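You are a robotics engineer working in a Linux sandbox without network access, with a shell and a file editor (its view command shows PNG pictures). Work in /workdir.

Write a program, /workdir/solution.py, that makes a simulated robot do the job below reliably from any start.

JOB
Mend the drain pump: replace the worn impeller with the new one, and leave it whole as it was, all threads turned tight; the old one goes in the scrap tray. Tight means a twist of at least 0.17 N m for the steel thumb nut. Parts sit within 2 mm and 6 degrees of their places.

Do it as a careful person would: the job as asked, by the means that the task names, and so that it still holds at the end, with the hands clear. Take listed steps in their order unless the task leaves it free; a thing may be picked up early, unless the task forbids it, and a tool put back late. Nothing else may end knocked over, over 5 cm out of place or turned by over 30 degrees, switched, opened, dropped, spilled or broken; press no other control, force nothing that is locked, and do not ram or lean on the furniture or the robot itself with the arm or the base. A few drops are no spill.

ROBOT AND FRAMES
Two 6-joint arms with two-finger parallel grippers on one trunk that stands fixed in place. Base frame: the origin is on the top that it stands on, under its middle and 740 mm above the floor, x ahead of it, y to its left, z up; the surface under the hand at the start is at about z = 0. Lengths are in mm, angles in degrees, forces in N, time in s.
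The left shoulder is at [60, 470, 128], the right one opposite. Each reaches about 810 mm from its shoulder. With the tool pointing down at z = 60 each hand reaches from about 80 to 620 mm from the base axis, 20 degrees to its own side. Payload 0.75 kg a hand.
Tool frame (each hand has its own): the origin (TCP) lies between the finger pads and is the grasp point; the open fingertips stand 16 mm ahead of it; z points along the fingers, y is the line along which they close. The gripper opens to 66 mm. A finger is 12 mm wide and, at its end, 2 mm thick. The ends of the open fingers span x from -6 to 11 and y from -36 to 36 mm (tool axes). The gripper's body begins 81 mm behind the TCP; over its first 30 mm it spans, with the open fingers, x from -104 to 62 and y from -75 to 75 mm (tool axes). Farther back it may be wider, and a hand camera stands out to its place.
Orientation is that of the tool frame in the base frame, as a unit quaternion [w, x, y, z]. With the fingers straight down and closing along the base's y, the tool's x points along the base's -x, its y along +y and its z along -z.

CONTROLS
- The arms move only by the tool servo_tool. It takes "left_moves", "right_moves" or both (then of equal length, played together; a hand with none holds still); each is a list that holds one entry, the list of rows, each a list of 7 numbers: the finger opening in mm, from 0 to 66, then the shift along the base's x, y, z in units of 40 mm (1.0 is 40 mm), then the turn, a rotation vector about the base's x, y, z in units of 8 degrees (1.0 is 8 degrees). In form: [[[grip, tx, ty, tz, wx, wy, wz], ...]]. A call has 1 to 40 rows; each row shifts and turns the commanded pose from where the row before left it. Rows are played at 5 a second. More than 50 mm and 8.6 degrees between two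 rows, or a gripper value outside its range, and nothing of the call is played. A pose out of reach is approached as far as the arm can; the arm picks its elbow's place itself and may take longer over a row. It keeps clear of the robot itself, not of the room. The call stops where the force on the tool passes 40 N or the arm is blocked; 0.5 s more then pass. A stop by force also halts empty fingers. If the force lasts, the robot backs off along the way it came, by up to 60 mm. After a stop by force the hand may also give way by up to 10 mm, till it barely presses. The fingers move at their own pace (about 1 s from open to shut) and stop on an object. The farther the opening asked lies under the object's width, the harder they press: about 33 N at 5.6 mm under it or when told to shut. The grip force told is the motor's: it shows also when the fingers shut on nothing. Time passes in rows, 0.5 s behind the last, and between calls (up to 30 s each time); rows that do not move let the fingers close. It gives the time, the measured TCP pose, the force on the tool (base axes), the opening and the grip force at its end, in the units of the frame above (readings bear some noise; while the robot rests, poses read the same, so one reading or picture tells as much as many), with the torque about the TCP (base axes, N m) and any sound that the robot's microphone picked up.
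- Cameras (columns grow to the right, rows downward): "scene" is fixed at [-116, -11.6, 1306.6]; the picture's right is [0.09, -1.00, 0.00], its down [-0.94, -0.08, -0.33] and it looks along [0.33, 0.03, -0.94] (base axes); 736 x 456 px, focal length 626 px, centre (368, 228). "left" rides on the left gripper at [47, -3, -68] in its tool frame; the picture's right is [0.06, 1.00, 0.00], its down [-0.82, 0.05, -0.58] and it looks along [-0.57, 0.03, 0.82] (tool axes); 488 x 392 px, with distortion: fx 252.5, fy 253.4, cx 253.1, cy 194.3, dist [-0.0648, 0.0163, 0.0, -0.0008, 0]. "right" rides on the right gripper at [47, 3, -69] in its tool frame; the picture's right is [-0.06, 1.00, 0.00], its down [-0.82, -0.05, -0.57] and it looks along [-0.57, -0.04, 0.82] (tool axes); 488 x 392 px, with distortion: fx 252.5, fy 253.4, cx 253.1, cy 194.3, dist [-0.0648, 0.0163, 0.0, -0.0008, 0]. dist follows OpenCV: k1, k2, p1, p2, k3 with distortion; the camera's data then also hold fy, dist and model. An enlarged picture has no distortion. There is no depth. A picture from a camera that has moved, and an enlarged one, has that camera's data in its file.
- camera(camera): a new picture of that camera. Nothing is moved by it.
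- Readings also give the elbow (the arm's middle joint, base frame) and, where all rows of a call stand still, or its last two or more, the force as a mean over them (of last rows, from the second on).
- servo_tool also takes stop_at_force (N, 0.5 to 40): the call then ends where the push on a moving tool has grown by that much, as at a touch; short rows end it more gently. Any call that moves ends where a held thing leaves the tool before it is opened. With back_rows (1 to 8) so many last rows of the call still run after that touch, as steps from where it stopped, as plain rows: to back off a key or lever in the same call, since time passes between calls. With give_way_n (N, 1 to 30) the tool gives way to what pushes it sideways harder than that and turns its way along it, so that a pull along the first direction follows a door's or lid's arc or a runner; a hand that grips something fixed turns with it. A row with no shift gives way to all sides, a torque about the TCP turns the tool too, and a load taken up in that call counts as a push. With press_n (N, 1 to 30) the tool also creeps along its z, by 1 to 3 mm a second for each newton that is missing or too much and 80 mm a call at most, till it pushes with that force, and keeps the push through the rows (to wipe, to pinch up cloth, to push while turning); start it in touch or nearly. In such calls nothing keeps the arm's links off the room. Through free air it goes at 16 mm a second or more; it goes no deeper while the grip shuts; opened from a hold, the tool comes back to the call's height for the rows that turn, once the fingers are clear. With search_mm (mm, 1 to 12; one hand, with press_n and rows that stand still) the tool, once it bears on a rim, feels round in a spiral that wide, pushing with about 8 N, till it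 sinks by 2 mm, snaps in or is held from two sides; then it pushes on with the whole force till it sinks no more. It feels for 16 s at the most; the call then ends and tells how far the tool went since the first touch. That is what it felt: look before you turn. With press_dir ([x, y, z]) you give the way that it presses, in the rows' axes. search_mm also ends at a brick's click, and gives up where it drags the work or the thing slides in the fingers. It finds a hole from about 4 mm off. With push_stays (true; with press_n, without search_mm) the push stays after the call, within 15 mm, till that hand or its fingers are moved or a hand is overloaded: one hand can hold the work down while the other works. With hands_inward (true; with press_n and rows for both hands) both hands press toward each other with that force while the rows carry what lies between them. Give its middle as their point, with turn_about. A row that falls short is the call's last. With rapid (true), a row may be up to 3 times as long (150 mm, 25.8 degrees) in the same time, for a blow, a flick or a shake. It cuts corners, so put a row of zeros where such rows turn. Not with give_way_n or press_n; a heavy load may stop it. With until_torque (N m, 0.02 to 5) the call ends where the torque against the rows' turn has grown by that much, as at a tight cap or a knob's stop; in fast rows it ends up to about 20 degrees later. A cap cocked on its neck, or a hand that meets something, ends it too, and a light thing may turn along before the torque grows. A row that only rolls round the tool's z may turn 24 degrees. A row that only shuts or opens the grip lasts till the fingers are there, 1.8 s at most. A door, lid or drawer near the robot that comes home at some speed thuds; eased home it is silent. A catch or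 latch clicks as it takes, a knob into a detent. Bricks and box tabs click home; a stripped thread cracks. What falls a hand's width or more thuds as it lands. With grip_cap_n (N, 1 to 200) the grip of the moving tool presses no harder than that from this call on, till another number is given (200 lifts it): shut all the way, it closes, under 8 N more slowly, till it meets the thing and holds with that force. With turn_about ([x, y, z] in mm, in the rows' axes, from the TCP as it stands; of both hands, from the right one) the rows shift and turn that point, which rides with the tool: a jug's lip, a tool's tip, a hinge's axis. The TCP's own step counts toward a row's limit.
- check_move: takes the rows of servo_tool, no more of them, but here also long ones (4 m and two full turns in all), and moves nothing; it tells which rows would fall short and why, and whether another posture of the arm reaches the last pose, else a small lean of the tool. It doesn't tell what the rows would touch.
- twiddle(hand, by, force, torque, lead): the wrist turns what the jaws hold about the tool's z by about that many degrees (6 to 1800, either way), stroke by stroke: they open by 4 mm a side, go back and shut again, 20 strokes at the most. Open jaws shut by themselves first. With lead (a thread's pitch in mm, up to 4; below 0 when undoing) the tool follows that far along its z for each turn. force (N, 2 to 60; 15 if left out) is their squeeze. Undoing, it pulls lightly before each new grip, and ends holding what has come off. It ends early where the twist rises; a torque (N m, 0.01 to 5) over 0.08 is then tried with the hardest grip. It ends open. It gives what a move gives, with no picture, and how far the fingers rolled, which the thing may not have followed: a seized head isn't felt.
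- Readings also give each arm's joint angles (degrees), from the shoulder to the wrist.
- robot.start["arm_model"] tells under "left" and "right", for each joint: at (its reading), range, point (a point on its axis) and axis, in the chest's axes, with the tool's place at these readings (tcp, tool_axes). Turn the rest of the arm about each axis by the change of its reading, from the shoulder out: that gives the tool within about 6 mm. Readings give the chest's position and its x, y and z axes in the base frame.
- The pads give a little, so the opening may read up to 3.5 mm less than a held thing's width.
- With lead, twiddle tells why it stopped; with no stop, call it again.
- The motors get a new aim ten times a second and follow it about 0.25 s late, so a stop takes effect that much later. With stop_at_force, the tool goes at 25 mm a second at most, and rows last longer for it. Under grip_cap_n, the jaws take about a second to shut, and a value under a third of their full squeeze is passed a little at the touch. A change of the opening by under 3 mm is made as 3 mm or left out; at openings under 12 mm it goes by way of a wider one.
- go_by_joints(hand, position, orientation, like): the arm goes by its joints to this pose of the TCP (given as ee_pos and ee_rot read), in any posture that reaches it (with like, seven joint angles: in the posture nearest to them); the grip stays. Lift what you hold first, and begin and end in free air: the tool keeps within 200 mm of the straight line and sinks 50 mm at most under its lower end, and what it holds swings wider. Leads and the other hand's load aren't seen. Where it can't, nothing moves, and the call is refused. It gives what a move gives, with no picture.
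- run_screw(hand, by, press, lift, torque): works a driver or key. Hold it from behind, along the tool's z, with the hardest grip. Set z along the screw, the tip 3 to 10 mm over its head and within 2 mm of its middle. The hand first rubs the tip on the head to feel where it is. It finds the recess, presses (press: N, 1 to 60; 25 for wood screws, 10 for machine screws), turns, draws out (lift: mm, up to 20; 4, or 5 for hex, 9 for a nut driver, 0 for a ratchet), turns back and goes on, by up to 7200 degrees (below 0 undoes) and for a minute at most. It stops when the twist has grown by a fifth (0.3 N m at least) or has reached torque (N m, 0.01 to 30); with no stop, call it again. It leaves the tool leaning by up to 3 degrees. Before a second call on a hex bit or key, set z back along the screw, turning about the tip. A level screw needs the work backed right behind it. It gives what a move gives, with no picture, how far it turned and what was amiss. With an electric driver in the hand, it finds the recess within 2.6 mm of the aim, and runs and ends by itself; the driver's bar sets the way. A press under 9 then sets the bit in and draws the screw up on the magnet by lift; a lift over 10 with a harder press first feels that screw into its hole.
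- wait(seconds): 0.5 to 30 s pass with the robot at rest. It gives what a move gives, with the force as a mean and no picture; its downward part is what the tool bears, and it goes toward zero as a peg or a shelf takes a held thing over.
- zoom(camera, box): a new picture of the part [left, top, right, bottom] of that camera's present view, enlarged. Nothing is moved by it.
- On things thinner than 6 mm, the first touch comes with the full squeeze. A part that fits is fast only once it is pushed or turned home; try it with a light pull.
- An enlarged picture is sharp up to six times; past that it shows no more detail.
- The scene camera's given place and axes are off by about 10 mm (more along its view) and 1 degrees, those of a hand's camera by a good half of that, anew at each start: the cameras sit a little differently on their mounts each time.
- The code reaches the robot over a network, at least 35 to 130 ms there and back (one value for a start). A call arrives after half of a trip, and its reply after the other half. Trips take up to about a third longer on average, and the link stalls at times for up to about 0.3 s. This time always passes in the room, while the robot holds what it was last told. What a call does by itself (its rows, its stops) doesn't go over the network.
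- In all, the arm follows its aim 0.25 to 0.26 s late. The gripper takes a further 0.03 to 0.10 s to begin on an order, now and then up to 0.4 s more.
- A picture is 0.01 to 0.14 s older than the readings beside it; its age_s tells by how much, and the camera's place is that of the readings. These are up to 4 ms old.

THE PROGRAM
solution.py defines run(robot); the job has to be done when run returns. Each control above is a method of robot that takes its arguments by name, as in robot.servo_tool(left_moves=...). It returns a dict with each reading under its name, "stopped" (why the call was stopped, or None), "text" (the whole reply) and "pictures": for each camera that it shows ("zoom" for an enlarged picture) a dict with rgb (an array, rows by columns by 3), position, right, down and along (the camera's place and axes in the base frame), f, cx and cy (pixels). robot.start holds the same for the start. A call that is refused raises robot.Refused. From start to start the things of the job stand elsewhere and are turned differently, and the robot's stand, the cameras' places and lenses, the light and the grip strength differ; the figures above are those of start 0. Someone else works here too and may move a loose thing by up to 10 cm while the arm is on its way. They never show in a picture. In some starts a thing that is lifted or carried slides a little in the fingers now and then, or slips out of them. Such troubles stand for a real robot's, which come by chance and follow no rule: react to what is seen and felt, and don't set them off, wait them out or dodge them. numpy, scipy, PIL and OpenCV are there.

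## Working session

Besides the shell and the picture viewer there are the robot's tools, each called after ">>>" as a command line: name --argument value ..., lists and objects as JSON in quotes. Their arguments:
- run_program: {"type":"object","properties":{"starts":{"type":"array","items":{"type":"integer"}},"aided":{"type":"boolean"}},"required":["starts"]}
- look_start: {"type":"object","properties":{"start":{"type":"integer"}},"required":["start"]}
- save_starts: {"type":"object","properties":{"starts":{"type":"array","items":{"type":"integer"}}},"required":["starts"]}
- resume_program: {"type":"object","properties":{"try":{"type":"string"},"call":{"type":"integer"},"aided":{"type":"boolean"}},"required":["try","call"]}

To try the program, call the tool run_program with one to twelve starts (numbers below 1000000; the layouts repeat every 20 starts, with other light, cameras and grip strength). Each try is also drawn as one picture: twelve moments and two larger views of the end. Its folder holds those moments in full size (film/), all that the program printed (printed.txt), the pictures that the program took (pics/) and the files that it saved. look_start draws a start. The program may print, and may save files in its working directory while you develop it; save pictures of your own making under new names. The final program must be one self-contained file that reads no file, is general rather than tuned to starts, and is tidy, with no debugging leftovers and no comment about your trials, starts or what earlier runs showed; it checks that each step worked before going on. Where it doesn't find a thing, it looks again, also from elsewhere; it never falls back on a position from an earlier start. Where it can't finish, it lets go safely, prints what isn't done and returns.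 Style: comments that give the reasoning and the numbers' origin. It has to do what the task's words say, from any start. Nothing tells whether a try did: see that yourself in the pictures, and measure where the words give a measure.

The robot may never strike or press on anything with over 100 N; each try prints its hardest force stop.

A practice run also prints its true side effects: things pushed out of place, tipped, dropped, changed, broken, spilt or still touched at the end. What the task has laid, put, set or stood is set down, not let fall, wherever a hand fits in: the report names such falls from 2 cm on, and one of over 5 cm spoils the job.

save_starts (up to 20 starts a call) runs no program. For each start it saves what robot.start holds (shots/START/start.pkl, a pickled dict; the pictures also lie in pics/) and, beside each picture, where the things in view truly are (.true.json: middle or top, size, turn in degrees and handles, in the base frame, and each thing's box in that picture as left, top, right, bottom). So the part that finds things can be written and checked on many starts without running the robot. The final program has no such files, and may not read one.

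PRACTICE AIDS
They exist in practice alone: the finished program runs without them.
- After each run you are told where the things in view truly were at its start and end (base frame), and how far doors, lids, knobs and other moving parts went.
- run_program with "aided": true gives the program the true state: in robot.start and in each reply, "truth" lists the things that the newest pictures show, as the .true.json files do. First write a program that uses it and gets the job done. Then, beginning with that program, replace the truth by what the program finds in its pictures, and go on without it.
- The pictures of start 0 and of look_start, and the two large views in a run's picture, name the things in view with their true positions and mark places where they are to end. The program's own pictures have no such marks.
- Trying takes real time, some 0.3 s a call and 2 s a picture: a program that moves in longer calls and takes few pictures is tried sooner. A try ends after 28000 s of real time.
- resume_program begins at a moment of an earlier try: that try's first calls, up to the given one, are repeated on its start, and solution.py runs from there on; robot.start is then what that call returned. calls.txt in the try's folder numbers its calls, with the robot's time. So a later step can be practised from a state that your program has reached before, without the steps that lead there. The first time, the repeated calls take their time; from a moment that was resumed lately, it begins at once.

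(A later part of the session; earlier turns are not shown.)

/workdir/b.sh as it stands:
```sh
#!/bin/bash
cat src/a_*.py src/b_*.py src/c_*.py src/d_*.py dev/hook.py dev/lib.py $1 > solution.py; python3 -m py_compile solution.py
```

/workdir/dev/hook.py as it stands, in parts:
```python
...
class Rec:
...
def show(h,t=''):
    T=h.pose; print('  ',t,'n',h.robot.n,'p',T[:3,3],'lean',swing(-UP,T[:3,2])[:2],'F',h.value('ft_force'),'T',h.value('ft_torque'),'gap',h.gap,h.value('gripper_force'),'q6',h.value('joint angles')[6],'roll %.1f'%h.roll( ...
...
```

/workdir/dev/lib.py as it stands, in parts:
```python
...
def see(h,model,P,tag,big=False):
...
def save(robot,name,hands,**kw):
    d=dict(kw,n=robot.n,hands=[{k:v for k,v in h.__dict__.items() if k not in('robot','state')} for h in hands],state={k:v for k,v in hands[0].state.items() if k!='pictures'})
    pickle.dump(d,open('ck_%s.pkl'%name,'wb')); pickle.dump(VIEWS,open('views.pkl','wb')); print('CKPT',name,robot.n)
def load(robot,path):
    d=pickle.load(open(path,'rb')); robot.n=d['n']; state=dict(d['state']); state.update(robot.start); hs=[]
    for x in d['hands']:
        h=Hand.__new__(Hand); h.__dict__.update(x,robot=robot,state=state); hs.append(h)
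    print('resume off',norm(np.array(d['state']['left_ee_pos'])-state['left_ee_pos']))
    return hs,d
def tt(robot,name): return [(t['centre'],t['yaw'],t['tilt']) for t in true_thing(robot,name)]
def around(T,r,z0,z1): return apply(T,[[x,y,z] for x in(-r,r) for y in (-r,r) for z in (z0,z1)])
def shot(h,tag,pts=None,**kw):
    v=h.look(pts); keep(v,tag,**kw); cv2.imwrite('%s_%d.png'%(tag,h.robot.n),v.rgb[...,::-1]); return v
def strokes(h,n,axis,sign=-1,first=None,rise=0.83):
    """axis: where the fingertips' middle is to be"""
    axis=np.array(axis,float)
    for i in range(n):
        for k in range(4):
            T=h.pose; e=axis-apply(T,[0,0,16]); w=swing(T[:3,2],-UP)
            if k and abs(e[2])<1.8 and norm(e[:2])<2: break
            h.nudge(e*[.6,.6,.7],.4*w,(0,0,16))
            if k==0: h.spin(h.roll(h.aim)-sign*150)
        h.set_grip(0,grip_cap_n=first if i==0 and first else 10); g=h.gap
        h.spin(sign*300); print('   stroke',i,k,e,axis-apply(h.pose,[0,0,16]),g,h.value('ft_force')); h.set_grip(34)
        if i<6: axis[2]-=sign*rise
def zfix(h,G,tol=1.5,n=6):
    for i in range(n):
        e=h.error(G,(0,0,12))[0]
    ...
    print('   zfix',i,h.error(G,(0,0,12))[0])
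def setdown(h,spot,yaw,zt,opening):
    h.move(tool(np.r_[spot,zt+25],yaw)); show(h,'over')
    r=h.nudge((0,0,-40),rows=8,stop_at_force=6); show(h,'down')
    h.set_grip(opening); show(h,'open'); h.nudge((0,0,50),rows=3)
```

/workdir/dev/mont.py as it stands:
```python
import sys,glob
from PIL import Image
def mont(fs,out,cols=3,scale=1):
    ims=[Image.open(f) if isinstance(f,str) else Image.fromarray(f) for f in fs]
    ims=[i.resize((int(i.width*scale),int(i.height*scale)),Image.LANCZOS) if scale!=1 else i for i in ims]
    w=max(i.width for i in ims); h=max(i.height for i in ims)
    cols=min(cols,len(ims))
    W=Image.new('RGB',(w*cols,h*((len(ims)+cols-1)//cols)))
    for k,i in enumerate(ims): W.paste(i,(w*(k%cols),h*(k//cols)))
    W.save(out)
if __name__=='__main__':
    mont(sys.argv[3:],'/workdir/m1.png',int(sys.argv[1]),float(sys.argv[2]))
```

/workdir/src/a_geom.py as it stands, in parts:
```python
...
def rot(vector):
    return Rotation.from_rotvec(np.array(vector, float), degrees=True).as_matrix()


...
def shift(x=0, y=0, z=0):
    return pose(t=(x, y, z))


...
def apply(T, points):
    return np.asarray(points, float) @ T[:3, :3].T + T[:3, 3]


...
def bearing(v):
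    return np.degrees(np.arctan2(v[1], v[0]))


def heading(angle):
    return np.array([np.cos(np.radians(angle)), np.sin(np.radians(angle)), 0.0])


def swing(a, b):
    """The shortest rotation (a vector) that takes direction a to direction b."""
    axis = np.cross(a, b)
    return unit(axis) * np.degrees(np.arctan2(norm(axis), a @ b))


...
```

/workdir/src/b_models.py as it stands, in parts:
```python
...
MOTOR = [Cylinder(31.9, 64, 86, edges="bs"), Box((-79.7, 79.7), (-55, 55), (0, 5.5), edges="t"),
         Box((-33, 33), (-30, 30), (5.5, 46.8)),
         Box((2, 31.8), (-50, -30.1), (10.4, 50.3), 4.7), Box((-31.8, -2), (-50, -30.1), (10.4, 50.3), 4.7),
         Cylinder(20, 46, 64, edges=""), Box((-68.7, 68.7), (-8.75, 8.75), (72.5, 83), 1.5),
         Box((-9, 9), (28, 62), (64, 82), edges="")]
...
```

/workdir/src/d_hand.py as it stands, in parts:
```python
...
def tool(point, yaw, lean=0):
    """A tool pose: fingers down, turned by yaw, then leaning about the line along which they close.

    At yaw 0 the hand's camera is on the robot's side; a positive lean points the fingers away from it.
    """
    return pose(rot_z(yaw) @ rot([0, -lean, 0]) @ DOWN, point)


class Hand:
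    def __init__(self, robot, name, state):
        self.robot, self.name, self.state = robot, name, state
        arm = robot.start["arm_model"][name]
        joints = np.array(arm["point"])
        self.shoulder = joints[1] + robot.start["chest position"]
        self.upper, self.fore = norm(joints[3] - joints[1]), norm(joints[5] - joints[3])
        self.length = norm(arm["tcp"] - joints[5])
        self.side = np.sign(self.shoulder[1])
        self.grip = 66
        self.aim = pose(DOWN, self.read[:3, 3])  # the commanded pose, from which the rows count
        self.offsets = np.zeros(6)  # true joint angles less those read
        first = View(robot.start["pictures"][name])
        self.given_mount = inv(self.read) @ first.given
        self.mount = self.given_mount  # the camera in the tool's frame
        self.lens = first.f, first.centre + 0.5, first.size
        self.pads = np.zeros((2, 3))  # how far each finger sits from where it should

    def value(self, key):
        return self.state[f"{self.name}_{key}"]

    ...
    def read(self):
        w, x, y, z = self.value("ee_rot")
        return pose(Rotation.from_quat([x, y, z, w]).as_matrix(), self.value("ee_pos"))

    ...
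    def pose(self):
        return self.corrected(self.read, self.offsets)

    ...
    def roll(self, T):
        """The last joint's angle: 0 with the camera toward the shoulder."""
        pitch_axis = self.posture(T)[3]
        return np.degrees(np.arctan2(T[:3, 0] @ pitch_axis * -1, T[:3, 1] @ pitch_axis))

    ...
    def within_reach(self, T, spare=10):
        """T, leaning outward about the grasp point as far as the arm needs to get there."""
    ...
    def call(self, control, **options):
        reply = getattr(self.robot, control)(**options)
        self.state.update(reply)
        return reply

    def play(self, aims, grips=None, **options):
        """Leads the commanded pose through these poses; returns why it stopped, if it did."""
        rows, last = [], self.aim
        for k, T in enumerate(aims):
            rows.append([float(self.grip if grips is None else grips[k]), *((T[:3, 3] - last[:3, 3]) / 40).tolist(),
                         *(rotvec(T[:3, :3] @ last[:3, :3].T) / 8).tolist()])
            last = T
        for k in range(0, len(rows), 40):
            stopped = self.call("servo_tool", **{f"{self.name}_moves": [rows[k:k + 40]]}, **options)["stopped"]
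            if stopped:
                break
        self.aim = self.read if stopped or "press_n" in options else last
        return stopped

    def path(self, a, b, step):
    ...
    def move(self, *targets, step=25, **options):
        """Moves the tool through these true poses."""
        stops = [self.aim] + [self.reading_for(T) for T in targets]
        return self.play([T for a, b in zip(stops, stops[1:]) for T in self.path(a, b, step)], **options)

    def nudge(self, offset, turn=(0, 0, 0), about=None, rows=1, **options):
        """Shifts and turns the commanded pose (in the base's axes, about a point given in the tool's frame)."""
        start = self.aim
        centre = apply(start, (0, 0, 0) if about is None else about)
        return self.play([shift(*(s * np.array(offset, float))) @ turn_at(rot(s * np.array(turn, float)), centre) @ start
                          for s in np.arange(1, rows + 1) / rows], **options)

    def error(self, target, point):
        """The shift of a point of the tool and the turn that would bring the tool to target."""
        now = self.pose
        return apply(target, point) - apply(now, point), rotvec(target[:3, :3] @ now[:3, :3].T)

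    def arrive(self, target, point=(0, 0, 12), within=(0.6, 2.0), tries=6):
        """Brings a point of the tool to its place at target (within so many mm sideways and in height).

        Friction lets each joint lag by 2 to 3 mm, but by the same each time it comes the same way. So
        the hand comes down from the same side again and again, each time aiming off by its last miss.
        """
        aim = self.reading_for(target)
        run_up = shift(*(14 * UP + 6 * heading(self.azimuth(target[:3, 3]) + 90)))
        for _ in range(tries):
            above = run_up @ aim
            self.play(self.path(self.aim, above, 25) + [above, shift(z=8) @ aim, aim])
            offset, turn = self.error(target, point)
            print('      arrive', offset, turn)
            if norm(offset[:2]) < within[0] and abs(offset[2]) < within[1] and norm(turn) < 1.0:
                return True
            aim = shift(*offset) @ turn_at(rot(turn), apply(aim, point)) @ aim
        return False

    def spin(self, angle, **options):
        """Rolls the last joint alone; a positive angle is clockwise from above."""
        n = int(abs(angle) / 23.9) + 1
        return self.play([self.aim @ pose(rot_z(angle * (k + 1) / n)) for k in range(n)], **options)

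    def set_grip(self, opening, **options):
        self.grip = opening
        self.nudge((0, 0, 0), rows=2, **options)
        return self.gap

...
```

```bash
cd /workdir; head -14 runs/013_start14/printed.txt | cut -c1-420
```

```text
fresh joint ptp [0.1 0.  0.  0.  0.4 0.5] pos ptp [1.3 2.  0.4] aim-read [ 1.5 -2.5 -0.9] [-1.01 -0.59 -0.  ]
   [10 servo_tool] stopped=stopped in row 10 (left hand): the force on the tool changed by as much as was asked; the commanded pose now lies on the row's line, as far along as the tool got ["stopped in row 10 (left hand): the force on the tool changed by as much as was asked; the commanded pose now lies on the row's line, as far along as the tool got"]
{'stop_at_force': 6} ["stopped in row 10 (left hand): the force on the tool changed by as much as was asked; the commanded pose now lies on the row's line, as far along as the tool got"] [198.8 161.8  16.3] [-0.2, 0.1, 1.6]
after stop, orientation kept joint ptp [0.1 0.1 0.  0.2 0.6 0.6] pos ptp [1.9 1.9 0.9] aim-read [ 0.8 -3.   2.4] [-1.89 -0.46 -0.  ]
{'press_n': 5} [] [199.1 158.6  36.7] [-0.4, -0.1, 1.5]
after press, orientation kept joint ptp [0.3 0.  0.  0.  0.7 0.7] pos ptp [2.  2.5 0.2] aim-read [ 1.9 -1.9  5.6] [-1.55 -0.16 -0.  ]
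{'press_n': 8, 'search_mm': 3} ['the left tool went since the first touch: [-0.2, -0.1, 0.1]'] [199.5 156.7  16.4] [-1.2, -3.5, 8.4]
after search, orientation kept joint ptp [0.1 0.1 0.  0.  0.8 0.7] pos ptp [3.8 2.5 0.3] aim-read [-3.  -6.9 10.2] [-1.73 -0.47 -0.  ]
{'give_way_n': 3} [] [200.1 169.6  64.1] [-0.5, -0.1, -2.1]
after give way, orientation kept joint ptp [0.2 0.2 0.  0.2 0.9 0.6] pos ptp [2.8 3.5 0.4] aim-read [-4.5 -7.6 -5. ] [-1.64 -0.23 -0.  ]
aim:=read joint ptp [0.2 0.  0.  0.1 0.6 0.9] pos ptp [1.1 2.6 0.5] aim-read [-0.6 -4.   5.7] [-1.66 -0.55 -0.  ]
[] 1.0
[ 1.2 -6.3 12.6] [-1.94 -0.6  -0.  ]
after go_by_joints joint ptp [0.  0.  0.  0.1 0.2 0.4] pos ptp [0.4 1.5 0.3] aim-read [ 0.5 -3.4  9.1] [-1.41 -0.49 -0.  ]
```

```bash
cd /workdir; python3 - <<'EOF'
s=open('src/d_hand.py').read()
s=s.replace('''        self.aim = self.read if stopped or "press_n" in options else last
        return stopped
''','''        self.aim = last
        if stopped or "press_n" in options:
            # The robot has set a new command by itself: near the reading, and tilted as before unless it says so.
            self.aim, self.aim_known = self.read, False
            if "measured" not in (stopped or ""):
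                self.aim = pose(rot(swing(self.read[:3, 2], last[:3, 2])) @ self.read[:3, :3], self.read[:3, 3])
        return stopped

    def sync(self):
        """Makes the robot's command equal to aim again; go_by_joints is the one control that takes a pose."""
        if not self.aim_known:
            x, y, z, w = Rotation.from_matrix(self.aim[:3, :3]).as_quat().tolist()
            self.call("go_by_joints", hand=self.name, position=self.aim[:3, 3].tolist(), orientation=[w, x, y, z],
                      like=self.value("joint angles"))
            self.aim_known = True
''')
s=s.replace("from which the rows count\n","from which the rows count\n        self.aim_known = False\n")
old=s[s.index("    def arrive(self"):s.index("    def spin(self")]
new='''    def trim(self, target, point=(0, 0, 16), within=(1.5, 2.5), tries=5):
        """Brings a point of the tool to its place at target (within so many mm sideways and in height)."""
        for _ in range(tries):
            offset, turn = self.error(target, point)
            off = np.array([norm(offset[:2]) > within[0]] * 2 + [abs(offset[2]) > within[1]])
            if not off.any():
                return True
            self.nudge(0.6 * offset * off, 0.5 * turn * (norm(turn) > 1.2), point)
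        return False

'''
s=s.replace(old,new)
open('src/d_hand.py','w').write(s)
s=open('dev/lib.py').read()
old=s[s.index("def strokes("):s.index("def setdown(")]
new='''def strokes(h,n,axis,sign=-1,first=None,rise=0.83):
    axis=np.array(axis,float)
    for i in range(n):
        h.spin(h.roll(h.aim)-sign*150)
        for k in range(4):
            e=axis-apply(h.pose,[0,0,16])
            if abs(e[2])<3: break
            h.nudge((0,0,.7*e[2]))
        h.set_grip(0,grip_cap_n=first if i==0 and first else 10); g=h.gap
        h.spin(sign*300); print('   stroke',i,k,e,axis-apply(h.pose,[0,0,16]),g,h.value('ft_force')); h.set_grip(34)
        if i<6: axis[2]-=sign*rise
def zfix(h,G,within=(1.5,2.5),n=6):
    n0=h.robot.n; h.trim(G,within=within,tries=n); print('   zfix',h.robot.n-n0,*h.error(G,(0,0,16)))
'''
s=s.replace(old,new)
s=s.replace("h.set_grip(opening); show(h,'open'); h.nudge((0,0,50),rows=3)","h.set_grip(opening); show(h,'open'); h.nudge((0,0,50),rows=3); h.sync()")
s=s.replace("h.__dict__.update(x,robot=robot,state=state)","h.__dict__.update(x,robot=robot,state=state); h.__dict__.setdefault('aim_known',True)")
open('dev/lib.py','w').write(s)
EOF
./b.sh dev/e8.py
```

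```text
(no output)
```

>>> resume_program --try "009_start8" --call 112 --aided true

```text
start 8: the program ran to its end; ended at 328 s after 102 calls; force stops 0; side effects: drain cover is still touched; picture: runs/014_start8/film.png
truly, at the start (base frame, mm): pump motor middle [249.0, 21.0, 56.0], turned -123.0 degrees; new impeller middle [339.0, 292.0, 18.0], turned -80.0 degrees; lint strainer middle [246.0, 23.0, 95.0], turned -123.0 degrees; pump cover middle [246.0, 23.0, 113.0], turned -123.0 degrees; steel thumb nut middle [278.0, 73.0, 103.0], turned -123.0 degrees; steel thumb nut middle [214.0, -28.0, 103.0], turned -123.0 degrees; scrap tray top [308.0, -229.0, 4.0], turned -67.0 degrees; scrap tray middle [308.0, -229.0, 18.0], turned -67.0 degrees; pump leaflet middle [540.0, -78.0, 133.0], turned -100.0 degrees; pump parts tray middle [320.0, 349.0, 8.0], turned -80.0 degrees
truly, at the end (base frame, mm): pump motor middle [249.0, 21.0, 56.0], turned -122.0 degrees; new impeller middle [340.0, 294.0, 18.0], turned -81.0 degrees; lint strainer middle [246.0, 23.0, 95.0], turned -123.0 degrees; pump cover middle [247.0, 22.0, 151.0], turned -123.0 degrees; steel thumb nut middle [290.0, 165.0, 9.0], turned 103.0 degrees; steel thumb nut middle [230.0, 173.0, 9.0], turned 121.0 degrees; scrap tray top [308.0, -229.0, 4.0], turned -67.0 degrees; scrap tray middle [308.0, -229.0, 18.0], turned -67.0 degrees; pump leaflet middle [540.0, -78.0, 133.0], turned -100.0 degrees; pump parts tray middle [320.0, 352.0, 8.0], turned -81.0 degrees
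.9]
   stroke 5 0 [0.49 1.7  2.27] [0.58 0.55 2.03] 22.9 [1.1, 0.0, 1.3]
   stroke 6 2 [1.33 0.59 1.06] [ 0.38 -0.26 -1.38] 22.9 [-0.8, 4.2, 1.3]
   stroke 7 0 [ 0.39  1.48 -0.4 ] [ 0.69  1.56 -1.3 ] 22.8 [0.1, 0.7, 0.3]
   zfix 6 [ 0.68 -0.1   1.56] [-0.97 -0.33  0.19]
   grip n 177 p [216.47 -36.81 119.46] lean [0.5  0.35] F [0.1, 0.4, 0.2] T [-0.03, -0.04, 0.05] gap 23.2 12.4 q6 38.6 roll 38.7
   lift n 178 p [216.63 -36.17 145.31] lean [0.78 0.46] F [-1.0, 0.9, -2.0] T [-0.02, -0.03, 0.03] gap 23.2 12.5 q6 38.3 roll 38.2
[([290.0, 165.0, 9.0], 103.0, 0), ([213.0, -27.0, 137.0], 121.0, 1)]
   over n 181 p [240.6  158.72  42.79] lean [0.56 0.25] F [-0.2, 0.3, 0.6] T [0.02, -0.02, -0.05] gap 23.2 12.9 q6 26.3 roll 26.4
   [182 servo_tool] stopped=stopped in row 7 (left hand): the force on the tool changed by as much as was asked; the commanded pose now lies on the row's line, as far along as the tool got ["stopped in row 7 (left hand): the force on the tool changed by as much as was asked; the commanded pose now lies on the row's line, as far along as the tool got"]
   down n 182 p [238.65 163.07  17.08] lean [0.84 0.27] F [-0.4, -1.4, 2.0] T [-0.1, 0.02, 0.04] gap 22.9 15.8 q6 26.4 roll 26.5
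   open n 183 p [239.45 164.21  17.47] lean [0.93 0.58] F [1.7, -0.8, -0.1] T [0.05, 0.01, 0.06] gap 39.9 0.0 q6 26.2 roll 26.2
see nonuts 0.86 [-0.   -2.37  1.27] [ 0.12  0.31 -0.19]
see nonuts 0.81 [-0.64  1.79  0.45] [ 0.    0.19 -0.21]
see nonuts 0.85 [ 0.33 -0.05 -0.04] [ 0.01 -0.11  0.56]
[([290.0, 165.0, 9.0], 103.0, 0), ([230.0, 173.0, 9.0], 121.0, 0)]
CKPT nutsoff 198
   zfix 6 [-0.3  -0.41  2.67] [-0.99 -0.37  0.13]
   cover n 207 p [250.13  12.94 132.02] lean [0.74 0.32] F [0.5, -3.6, 2.4] T [0.18, -0.02, 0.0] gap 29.1 22.1 q6 33.2 roll 33.2
   lift n 209 p [249.4   14.5  139.55] lean [1.42 0.59] F [-0.1, -0.9, -2.0] T [-0.06, -0.03, 0.05] gap 29.1 21.6 q6 33.0 roll 33.1
[([246.0, 24.0, 121.0], -123.0, 1)] [([246.0, 23.0, 95.0], -123.0, 0)] [([249.0, 21.0, 56.0], -122.0, 0)]
   lift n 211 p [250.19  13.41 154.6 ] lean [1.31 0.61] F [0.1, -0.4, -2.3] T [-0.03, -0.03, 0.01] gap 29.1 22.6 q6 32.8 roll 32.8
[([247.0, 23.0, 136.0], -123.0, 1)] [([246.0, 23.0, 95.0], -123.0, 0)] [([249.0, 21.0, 56.0], -122.0, 0)]
   lift n 213 p [250.8   12.85 170.33] lean [1.13 0.41] F [-0.6, 0.9, -2.6] T [-0.02, 0.01, 0.01] gap 29.1 22.2 q6 32.6 roll 32.7
[([247.0, 22.0, 151.0], -123.0, 0)] [([246.0, 23.0, 95.0], -123.0, 0)] [([249.0, 21.0, 56.0], -122.0, 0)]
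CKPT coverup 214
```

```bash
cd /workdir; head -24 runs/014_start8/printed.txt | cut -c1-170
```

```text
resume off 0.22360679774999168
   zfix 2 [ 0.9  -0.05 -0.53] [-0.55 -0.54  0.18]
   grip n 116 p [283.02  63.41 123.79] lean [0.4  0.46] F [-1.4, 1.7, 0.1] T [-0.02, -0.02, -0.04] gap 22.6 12.9 q6 26.7 roll 26.8
   lift n 118 p [283.13  64.92 145.92] lean [1.46 0.89] F [0.3, -0.1, -2.1] T [-0.01, -0.04, 0.03] gap 22.6 12.6 q6 26.7 roll 26.9
[([278.0, 75.0, 132.0], 103.0, 1), ([214.0, -28.0, 103.0], -122.0, 0)]
   over n 121 p [298.01 152.71  52.42] lean [0.29 0.37] F [-0.1, 0.6, 0.3] T [-0.01, -0.04, -0.02] gap 22.6 12.9 q6 18.9 roll 19.0
   [122 servo_tool] stopped=stopped in row 8 (left hand): the force on the tool changed by as much as was asked; the commanded pose now lies on the row's line, as far alo
   down n 122 p [297.53 154.18  21.73] lean [0.59 0.41] F [0.7, -1.3, 0.1] T [-0.04, -0.01, 0.01] gap 22.6 13.0 q6 19.0 roll 19.1
   open n 123 p [296.37 155.83  21.79] lean [1.08 0.85] F [-0.9, 1.0, -0.1] T [-0.06, 0.01, 0.03] gap 39.8 0.0 q6 18.9 roll 18.9
[([290.0, 165.0, 9.0], 103.0, 0), ([214.0, -28.0, 103.0], -122.0, 0)]
see hover 0.89 [-0.12  0.24 -1.44] [ 0.14 -0.14  0.32]
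   zfix 3 [0.26 0.77 1.77] [-0.25 -0.32 -0.16]
   stroke 0 0 [0.46 1.09 2.9 ] [0.09 0.36 2.51] 22.5 [1.1, 2.0, 0.2]
   stroke 1 2 [ 1.64 -0.4   2.35] [ 0.01 -0.56  1.4 ] 23.1 [-0.5, 4.1, 1.5]
   stroke 2 0 [0.51 1.24 2.33] [0.31 0.2  1.57] 23.1 [2.1, -1.9, 2.6]
   stroke 3 0 [1.23 0.83 2.67] [0.83 1.04 2.45] 23.1 [1.1, 0.9, -0.1]
   stroke 4 0 [0.5  2.24 2.  ] [0.69 0.85 1.79] 22.9 [0.3, -0.5, 0.9]
   stroke 5 0 [0.49 1.7  2.27] [0.58 0.55 2.03] 22.9 [1.1, 0.0, 1.3]
   stroke 6 2 [1.33 0.59 1.06] [ 0.38 -0.26 -1.38] 22.9 [-0.8, 4.2, 1.3]
   stroke 7 0 [ 0.39  1.48 -0.4 ] [ 0.69  1.56 -1.3 ] 22.8 [0.1, 0.7, 0.3]
   zfix 6 [ 0.68 -0.1   1.56] [-0.97 -0.33  0.19]
   grip n 177 p [216.47 -36.81 119.46] lean [0.5  0.35] F [0.1, 0.4, 0.2] T [-0.03, -0.04, 0.05] gap 23.2 12.4 q6 38.6 roll 38.7
   lift n 178 p [216.63 -36.17 145.31] lean [0.78 0.46] F [-1.0, 0.9, -2.0] T [-0.02, -0.03, 0.03] gap 23.2 12.5 q6 38.3 roll 38.2
[([290.0, 165.0, 9.0], 103.0, 0), ([213.0, -27.0, 137.0], 121.0, 1)]
```

```bash
cd /workdir; cat >> dev/lib.py <<'EOF'
def orbit(h,P,model,tag,pts,z,yaw,views=((0,0),(-70,20),(70,20),(0,60))):
    for dy,back in views:
        y=yaw+dy; h.move(h.within_reach(tool(apply(P,[0,0,z])-back*heading(y),y)))
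        T=P
        if model: v,T,sc=see(h,model,P,tag+'_wide')
        shot(h,tag,pts,P=T)
    return T
EOF
cat > dev/e11.py <<'EOF'
def run(robot):
    robot=Rec(robot); (L,R),d=load(robot,'/workdir/runs/014_start8/ck_coverup.pkl'); h=L; P=d['P']; yaw=bearing(P[:3,0])+90
    h.move(tool(apply(P,[0,0,200]),yaw),tool([400,105,200],0)); shot(h,'coverheld',around(h.pose,75,0,45))
    setdown(h,[400,105],0,45,50); print(tt(robot,'pump cover')); shot(h,'coverdown',around(shift(400,105),75,0,45)); print(tt(robot,'pump cover'))
    h.move(tool([400,105,190],0)); h.set_grip(66)
    P=orbit(h,P,MOTOR,'strainer',around(P,36,80,110),160,yaw)
    print([t for t in robot.truth if 'impeller' in t['name'] or 'strainer' in t['name']])
    save(robot,'coveroff',[L,R],P=P)
EOF
./b.sh dev/e11.py
```

```text
(no output)
```

>>> resume_program --try "014_start8" --call 214 --aided true

```text
start 8: the program ran to its end; ended at 352 s after 22 calls; force stops 0; side effects: none; picture: runs/015_start8/film.png
truly, at the start (base frame, mm): pump motor middle [249.0, 21.0, 56.0], turned -123.0 degrees; new impeller middle [339.0, 292.0, 18.0], turned -80.0 degrees; lint strainer middle [246.0, 23.0, 95.0], turned -123.0 degrees; pump cover middle [246.0, 23.0, 113.0], turned -123.0 degrees; steel thumb nut middle [278.0, 73.0, 103.0], turned -123.0 degrees; steel thumb nut middle [214.0, -28.0, 103.0], turned -123.0 degrees; scrap tray top [308.0, -229.0, 4.0], turned -67.0 degrees; scrap tray middle [308.0, -229.0, 18.0], turned -67.0 degrees; pump leaflet middle [540.0, -78.0, 133.0], turned -100.0 degrees; pump parts tray middle [320.0, 349.0, 8.0], turned -80.0 degrees
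truly, at the end (base frame, mm): pump motor middle [249.0, 21.0, 56.0], turned -122.0 degrees; new impeller middle [340.0, 294.0, 18.0], turned -81.0 degrees; lint strainer middle [246.0, 23.0, 95.0], turned -123.0 degrees; pump cover middle [392.0, 116.0, 24.0], turned -88.0 degrees; steel thumb nut middle [290.0, 165.0, 9.0], turned 103.0 degrees; steel thumb nut middle [230.0, 173.0, 9.0], turned 121.0 degrees; worn impeller middle [246.0, 23.0, 82.0], turned -122.0 degrees; scrap tray top [308.0, -229.0, 4.0], turned -67.0 degrees; scrap tray middle [308.0, -229.0, 18.0], turned -67.0 degrees; pump parts tray middle [320.0, 352.0, 8.0], turned -81.0 degrees; pump leaflet middle [540.0, -78.0, 133.0], turned -100.0 degrees
resume off 0.14142135623732158
   over n 217 p [398.25 103.41  66.48] lean [0.77 0.49] F [0.1, 0.1, 1.2] T [0.01, 0.03, -0.02] gap 29.1 22.3 q6 47.1 roll 47.3
   [218 servo_tool] stopped=stopped in row 7 (left hand): the force on the tool changed by as much as was asked; the commanded pose now lies on the row's line, as far along as the tool got ["stopped in row 7 (left hand): the force on the tool changed by as much as was asked; the commanded pose now lies on the row's line, as far along as the tool got"]
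   down n 218 p [398.27 104.14  43.96] lean [0.48 0.2 ] F [0.5, -0.8, 0.1] T [-0.18, -0.06, 0.03] gap 29.1 21.9 q6 47.1 roll 47.2
   open n 219 p [397.85 104.84  44.19] lean [0.71 0.32] F [1.1, -0.7, -0.3] T [0.02, 0.06, -0.04] gap 50.1 0.1 q6 47.1 roll 47.2
[([392.0, 116.0, 24.0], -88.0, 0)]
[([392.0, 116.0, 24.0], -88.0, 0)]
see strainer_wide 0.95 [-0.5  -0.06 -0.26] [-0.23 -0.22 -0.33]
see strainer_wide 0.82 [-0.42  0.22 -0.29] [-0.27 -0.4  -0.39]
see strainer_wide 0.84 [-0.3   0.54 -0.53] [-0.24 -0.29 -0.11]
see strainer_wide 0.94 [-0.54  0.48 -1.24] [-0.12 -0.21 -0.43]
[{'name': 'new impeller', 'centre': [340.0, 294.0, 18.0], 'size': [47.0, 45.0, 28.0], 'yaw': -81.0, 'tilt': 0, 'foot_top_z': [4.0, 32.0]}, {'name': 'lint strainer', 'centre': [246.0, 23.0, 95.0], 'size': [60.0, 60.0, 25.0], 'yaw': -123.0, 'tilt': 0, 'foot_top_z': [82.0, 107.0]}, {'name': 'worn impeller', 'centre': [246.0, 23.0, 82.0], 'size': [47.0, 45.0, 28.0], 'yaw': -122.0, 'tilt': 0, 'foot_top_z': [68.0, 96.0]}]
CKPT coveroff 236
```

```bash
cd /workdir; python3 dev/mont.py 3 1 runs/015_start8/cover*.png runs/015_start8/strainer_*.png
```

```text
(no output)
```

View /workdir/m1.png

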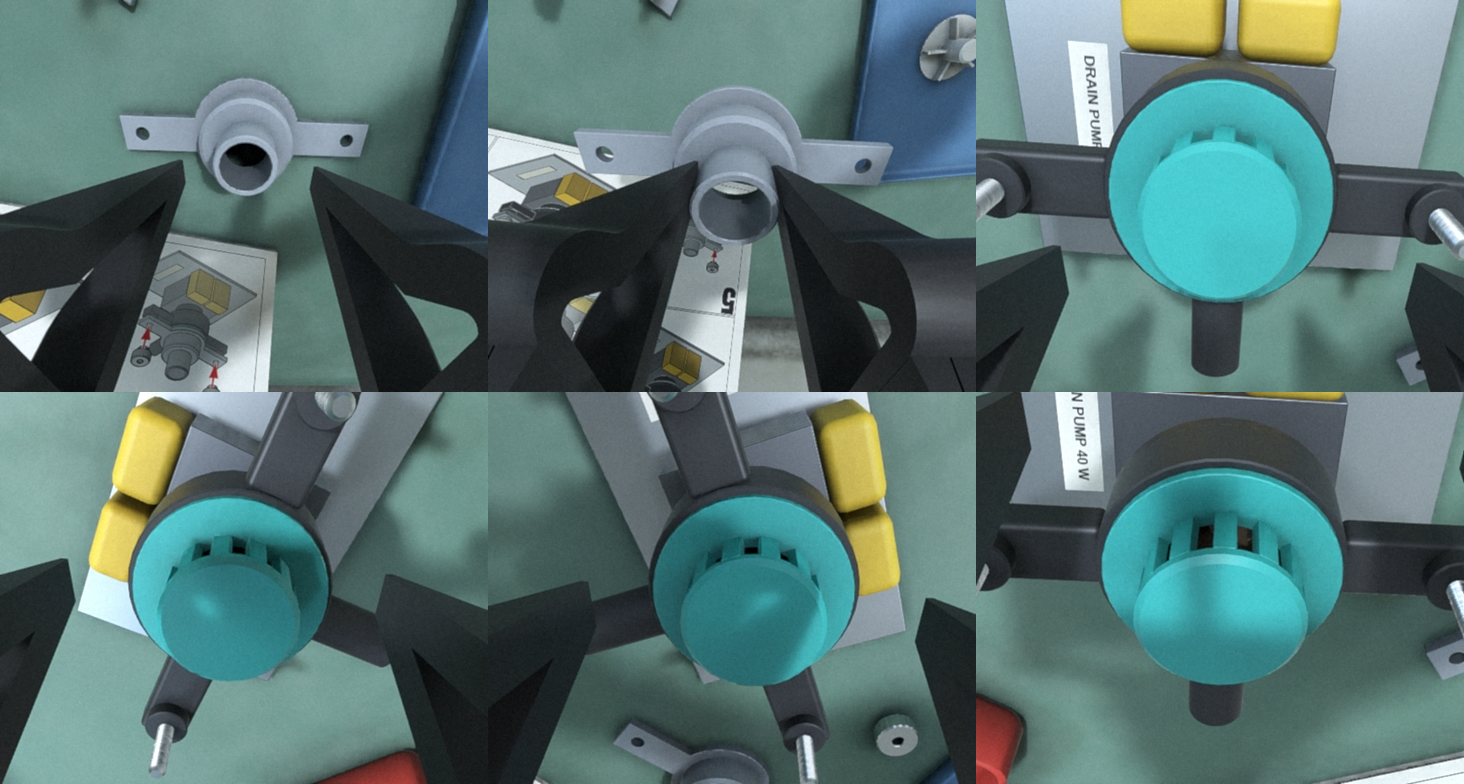

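```bash
cd /workdir; cat > dev/e12.py <<'EOF'
def run(robot):
    robot=Rec(robot); (L,R),d=load(robot,'/workdir/runs/015_start8/ck_coveroff.pkl'); h=L; P=d['P']; yaw=bearing(P[:3,0])+90
    h.set_grip(52); G=tool(apply(P,[0,0,112]),yaw); h.move(shift(z=40)@G); v,P,sc=see(h,MOTOR,P,'x'); G=tool(apply(P,[0,0,112]),yaw)
    h.move(G,step=10); zfix(h,G); h.set_grip(0,grip_cap_n=12); show(h,'strainer')
    shot(h,'held',around(P,36,80,110),P=P)
    for i in range(2):
        h.nudge((0,0,22),rows=4,stop_at_force=15); show(h,'lift'); shot(h,'held',around(P,36,80,130),P=P); print(tt(robot,'worn impeller'),tt(robot,'lint strainer'),tt(robot,'pump motor'))
    h.move(tool(apply(P,[0,0,190]),yaw),tool([150,140,190],-60))
    setdown(h,[150,140],-60,30,52); shot(h,'down',around(shift(150,140),36,0,30)); print(tt(robot,'lint strainer'))
    orbit(h,shift(150,140),None,'loose',around(shift(150,140),36,0,30),70,-60,((0,70),(60,110)))
    h.move(tool([150,140,190],-60)); h.set_grip(66)
    P=orbit(h,P,MOTOR,'worn',around(P,36,66,100),150,yaw)
    save(robot,'straineroff',[L,R],P=P)
EOF
./b.sh dev/e12.py
```

```text
(no output)
```

>>> resume_program --try "015_start8" --call 236 --aided true

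```text
start 8: the program ran to its end; ended at 391 s after 38 calls; force stops 0; side effects: none; picture: runs/016_start8/film.png
truly, at the start (base frame, mm): pump motor middle [249.0, 21.0, 56.0], turned -123.0 degrees; new impeller middle [339.0, 292.0, 18.0], turned -80.0 degrees; lint strainer middle [246.0, 23.0, 95.0], turned -123.0 degrees; pump cover middle [246.0, 23.0, 113.0], turned -123.0 degrees; steel thumb nut middle [278.0, 73.0, 103.0], turned -123.0 degrees; steel thumb nut middle [214.0, -28.0, 103.0], turned -123.0 degrees; scrap tray top [308.0, -229.0, 4.0], turned -67.0 degrees; scrap tray middle [308.0, -229.0, 18.0], turned -67.0 degrees; pump leaflet middle [540.0, -78.0, 133.0], turned -100.0 degrees; pump parts tray middle [320.0, 349.0, 8.0], turned -80.0 degrees
truly, at the end (base frame, mm): pump motor middle [249.0, 21.0, 56.0], turned -122.0 degrees; new impeller middle [340.0, 294.0, 18.0], turned -81.0 degrees; lint strainer middle [146.0, 151.0, 13.0], turned -148.0 degrees; pump cover middle [392.0, 116.0, 24.0], turned -88.0 degrees; steel thumb nut middle [290.0, 165.0, 9.0], turned 103.0 degrees; steel thumb nut middle [230.0, 173.0, 9.0], turned 121.0 degrees; worn impeller middle [246.0, 23.0, 82.0], turned -122.0 degrees; scrap tray top [308.0, -229.0, 4.0], turned -67.0 degrees; scrap tray middle [308.0, -229.0, 18.0], turned -67.0 degrees; pump parts tray middle [320.0, 352.0, 8.0], turned -81.0 degrees; pump leaflet middle [540.0, -78.0, 133.0], turned -100.0 degrees
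resume off 0.3999999999999986
see x 0.95 [ 0.68 -0.45  0.83] [-0.11 -0.16  0.11]
   zfix 3 [-0.24 -0.82  0.57] [-1.03 -0.45  0.28]
   strainer n 244 p [249.92  14.01 111.68] lean [1.29 0.49] F [-1.4, 4.8, 0.1] T [-0.06, 0.01, 0.01] gap 39.1 9.2 q6 33.1 roll 33.1
   lift n 246 p [250.25  13.7  125.13] lean [1.96 0.76] F [-0.1, 0.5, -0.9] T [0.08, 0.01, 0.05] gap 39.1 9.8 q6 32.8 roll 32.8
[([246.0, 23.0, 82.0], -122.0, 0)] [([247.0, 23.0, 108.0], -123.0, 1)] [([249.0, 21.0, 56.0], -122.0, 0)]
   lift n 248 p [250.81  12.86 145.08] lean [2.21 0.81] F [-0.5, 0.1, -1.0] T [-0.06, -0.01, 0.04] gap 39.1 10.0 q6 32.6 roll 32.8
[([246.0, 23.0, 82.0], -122.0, 0)] [([247.0, 22.0, 128.0], -123.0, 1)] [([249.0, 21.0, 56.0], -122.0, 0)]
   over n 251 p [151.99 142.67  51.89] lean [0.54 0.27] F [0.6, 0.3, 1.5] T [0.0, 0.0, -0.04] gap 39.1 10.3 q6 14.1 roll 14.1
   [252 servo_tool] stopped=stopped in row 7 (left hand): the force on the tool changed by as much as was asked; the commanded pose now lies on the row's line, as far along as the tool got ["stopped in row 7 (left hand): the force on the tool changed by as much as was asked; the commanded pose now lies on the row's line, as far along as the tool got"]
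   down n 252 p [151.91 143.68  29.08] lean [0.85 0.12] F [0.3, 1.6, 0.9] T [-0.07, 0.04, 0.01] gap 39.1 9.6 q6 14.5 roll 14.7
   open n 253 p [151.99 143.97  29.04] lean [1.01 0.16] F [0.1, -0.6, -0.2] T [0.01, 0.02, -0.05] gap 52.2 0.0 q6 14.5 roll 14.7
[([146.0, 151.0, 13.0], -148.0, 0)]
see worn_wide 0.95 [ 0.22 -0.33  0.16] [0.02 0.11 0.05]
see worn_wide 0.90 [-0.29  0.29  0.27] [-0.19  0.14 -0.04]
see worn_wide 0.84 [-0.7   0.45  0.09] [0.13 0.1  0.16]
see worn_wide 0.96 [-0.63 -0.01 -0.4 ] [0.06 0.2  0.05]
CKPT straineroff 274
```

```bash
cd /workdir; d=runs/016_start8; python3 dev/mont.py 3 1 $(ls $d/held*.png | tail -1) $(ls $d/loose*.png | tail -1) $d/worn_*.png
```

```text
(no output)
```

View /workdir/m1.png

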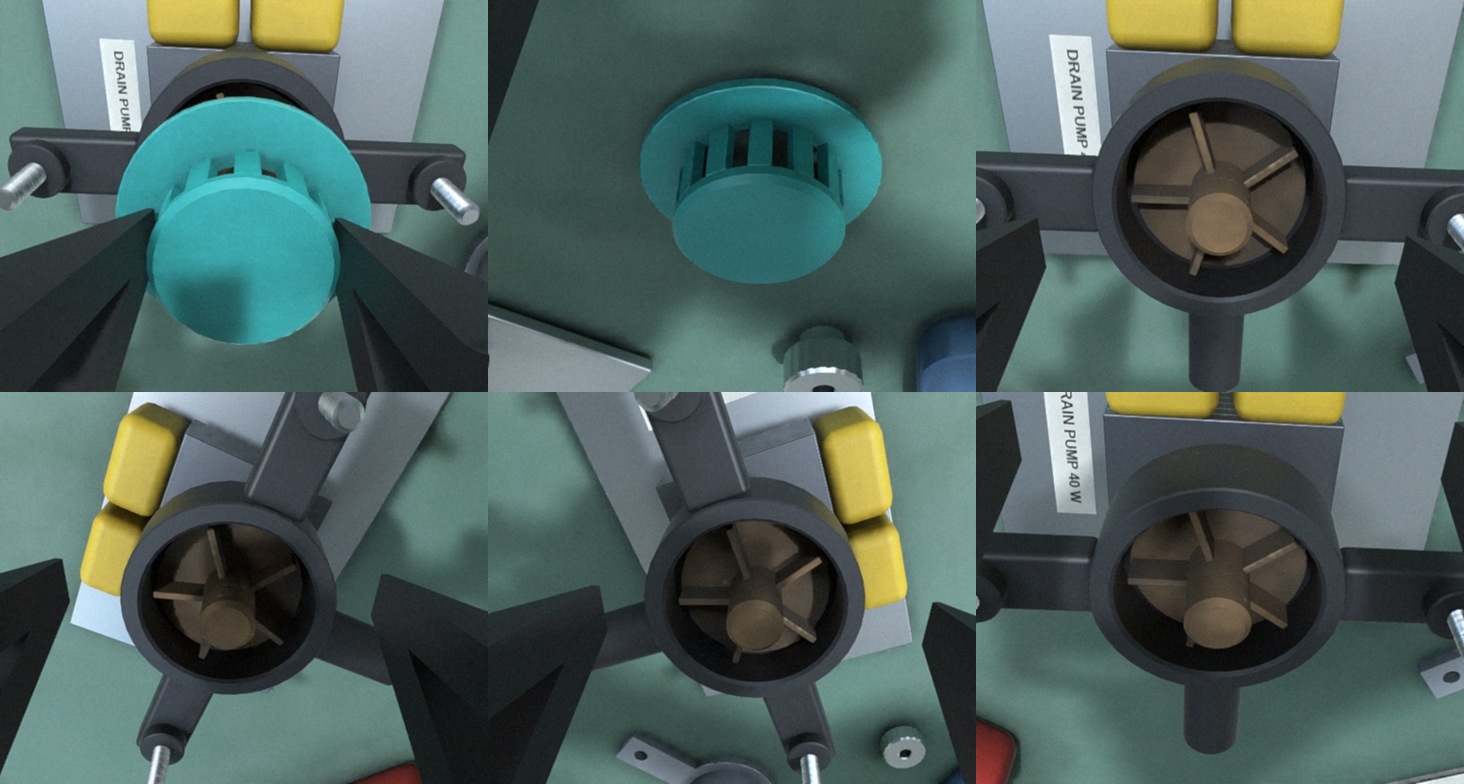

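```bash
cd /workdir; cat > dev/e13.py <<'EOF'
def run(robot):
    robot=Rec(robot); (L,R),d=load(robot,'/workdir/runs/016_start8/ck_straineroff.pkl'); h=L; P=d['P']; yaw=bearing(P[:3,0])+90
    h.set_grip(28); G=tool(apply(P,[0,0,101]),yaw); h.move(shift(z=40)@G); v,P,sc=see(h,MOTOR,P,'x'); G=tool(apply(P,[0,0,101]),yaw)
    h.move(G,step=10); zfix(h,G); h.set_grip(0,grip_cap_n=25); show(h,'worn')
    shot(h,'held',around(P,36,70,100),P=P)
    for i in range(4):
        h.nudge((0,0,12),rows=4,stop_at_force=12); show(h,'lift'); shot(h,'held',around(P,36,70,120),P=P); print(tt(robot,'worn impeller'),tt(robot,'pump motor'))
    h.move(tool(apply(P,[0,0,190]),yaw),tool([130,60,190],-60))
    setdown(h,[130,60],-60,33,40); shot(h,'down',around(shift(130,60),30,0,30)); print(tt(robot,'worn impeller'))
    h.move(tool([130,60,190],-60)); h.set_grip(66)
    P=orbit(h,P,MOTOR,'shaft',around(P,28,66,92),140,yaw)
    h.move(tool(apply(P,[0,0,190]),yaw),tool([344,285,190],-30))
    orbit(h,shift(344,285),None,'new',around(shift(344,285),28,4,32),75,-30,((0,0),(-70,20),(70,20),(0,70)))
    save(robot,'empty',[L,R],P=P)
EOF
./b.sh dev/e13.py
```

```text
(no output)
```

>>> resume_program --try "016_start8" --call 274 --aided true

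```text
start 8: the program ran to its end; ended at 445 s after 49 calls; force stops 1, the hardest at 45 N; side effects: none; picture: runs/017_start8/film.png
truly, at the start (base frame, mm): pump motor middle [249.0, 21.0, 56.0], turned -123.0 degrees; new impeller middle [339.0, 292.0, 18.0], turned -80.0 degrees; lint strainer middle [246.0, 23.0, 95.0], turned -123.0 degrees; pump cover middle [246.0, 23.0, 113.0], turned -123.0 degrees; steel thumb nut middle [278.0, 73.0, 103.0], turned -123.0 degrees; steel thumb nut middle [214.0, -28.0, 103.0], turned -123.0 degrees; scrap tray top [308.0, -229.0, 4.0], turned -67.0 degrees; scrap tray middle [308.0, -229.0, 18.0], turned -67.0 degrees; pump leaflet middle [540.0, -78.0, 133.0], turned -100.0 degrees; pump parts tray middle [320.0, 349.0, 8.0], turned -80.0 degrees
truly, at the end (base frame, mm): pump motor middle [190.0, 49.0, 56.0], turned -132.0 degrees; new impeller middle [340.0, 294.0, 18.0], turned -81.0 degrees; lint strainer middle [146.0, 151.0, 13.0], turned -148.0 degrees; pump cover middle [392.0, 116.0, 24.0], turned -88.0 degrees; steel thumb nut middle [290.0, 165.0, 9.0], turned 103.0 degrees; steel thumb nut middle [230.0, 173.0, 9.0], turned 121.0 degrees; worn impeller middle [188.0, 52.0, 82.0], turned -132.0 degrees; scrap tray top [308.0, -229.0, 4.0], turned -67.0 degrees; pump parts tray middle [320.0, 352.0, 8.0], turned -81.0 degrees; scrap tray middle [308.0, -229.0, 18.0], turned -67.0 degrees; pump leaflet middle [540.0, -78.0, 133.0], turned -100.0 degrees
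resume off 0.14142135623732657
see x 0.94 [ 1.12 -0.24  0.73] [-0.16 -0.16 -0.04]
   zfix 5 [0.03 0.6  1.5 ] [-0.62 -0.22  0.16]
   worn n 284 p [250.43  13.24  99.8 ] lean [0.76 0.28] F [-0.5, 1.3, 1.0] T [-0.04, -0.04, 0.03] gap 15.1 21.1 q6 33.4 roll 33.3
   lift n 286 p [248.8   16.73 100.57] lean [1.76 0.82] F [-1.7, 2.9, -9.7] T [0.02, -0.05, 0.05] gap 15.1 21.7 q6 33.3 roll 33.4
[([244.0, 26.0, 83.0], -122.0, 1)] [([247.0, 24.0, 56.0], -122.0, 1)]
   lift n 288 p [248.23  17.68 106.99] lean [2.58 1.18] F [-2.5, 6.8, -12.4] T [-0.06, -0.06, 0.01] gap 15.1 21.1 q6 33.2 roll 33.2
[([244.0, 28.0, 89.0], -122.0, 3)] [([248.0, 25.0, 62.0], -122.0, 3)]
   lift n 290 p [248.26  17.45 115.09] lean [2.94 1.2 ] F [-2.1, 4.2, -13.6] T [-0.03, -0.08, 0.05] gap 15.1 21.5 q6 33.1 roll 33.2
[([244.0, 28.0, 97.0], -123.0, 3)] [([248.0, 26.0, 71.0], -122.0, 3)]
   lift n 292 p [248.45  17.41 124.35] lean [3.25 1.45] F [-1.6, 3.2, -14.9] T [-0.04, -0.11, 0.02] gap 15.1 21.5 q6 32.9 roll 32.9
[([244.0, 28.0, 107.0], -123.0, 3)] [([248.0, 26.0, 80.0], -123.0, 3)]
   [294 servo_tool] stopped=stopped in row 6 (left hand): the arm was blocked; the commanded pose is now the measured one ['stops so far: 1', 'stopped in row 6 (left hand): the arm was blocked; the commanded pose is now the measured one']
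   over n 295 p [189.78  48.97  97.5 ] lean [-6.46 -4.42] F [19.8, -8.4, 29.1] T [0.36, -0.18, 0.28] gap 15.1 21.4 q6 19.9 roll 20.1
   [296 servo_tool] stopped=stopped in row 3 (left hand): the force on the tool passed its limit at 45 N (the readings are from after the stop); the commanded pose is now the measured one ['stops so far: 2, the hardest at 45 N', 'stopped in row 3 (left hand): the force on the tool passed its limit at 45 N (the readings are from after the stop); the commanded pose is now the measured one']
   down n 296 p [188.99  47.42  97.41] lean [-6.95 -4.55] F [-0.3, -1.9, -1.5] T [-0.11, 0.01, -0.05] gap 14.8 20.8 q6 19.7 roll 19.8
   open n 297 p [188.96  47.63  97.87] lean [-6.85 -4.6 ] F [-0.2, -2.4, 0.1] T [0.08, 0.0, 0.1] gap 38.7 0.1 q6 19.7 roll 19.8
[([188.0, 52.0, 82.0], -132.0, 0)]
see shaft_wide 0.22 [ 2.98  0.65 -6.47] [-0.47  1.61  2.31]
see shaft_wide 0.23 [-7.51  1.29 -0.11] [-3.08 -2.88 -6.02]
see shaft_wide 0.20 [-4.19  6.74 -8.62] [-5.32 -3.07 -2.05]
see shaft_wide 0.28 [ 4.13 -3.07 -5.73] [ 0.42  3.84 -5.1 ]
CKPT empty 323
```

```bash
cd /workdir; d=runs/017_start8; python3 dev/mont.py 3 1 $(ls $d/held*.png | tail -1) $(ls $d/shaft*.png | sed -n '1p;3p;4p') $(ls $d/new_*.png | sed -n '1p;4p')
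```

```text
(no output)
```

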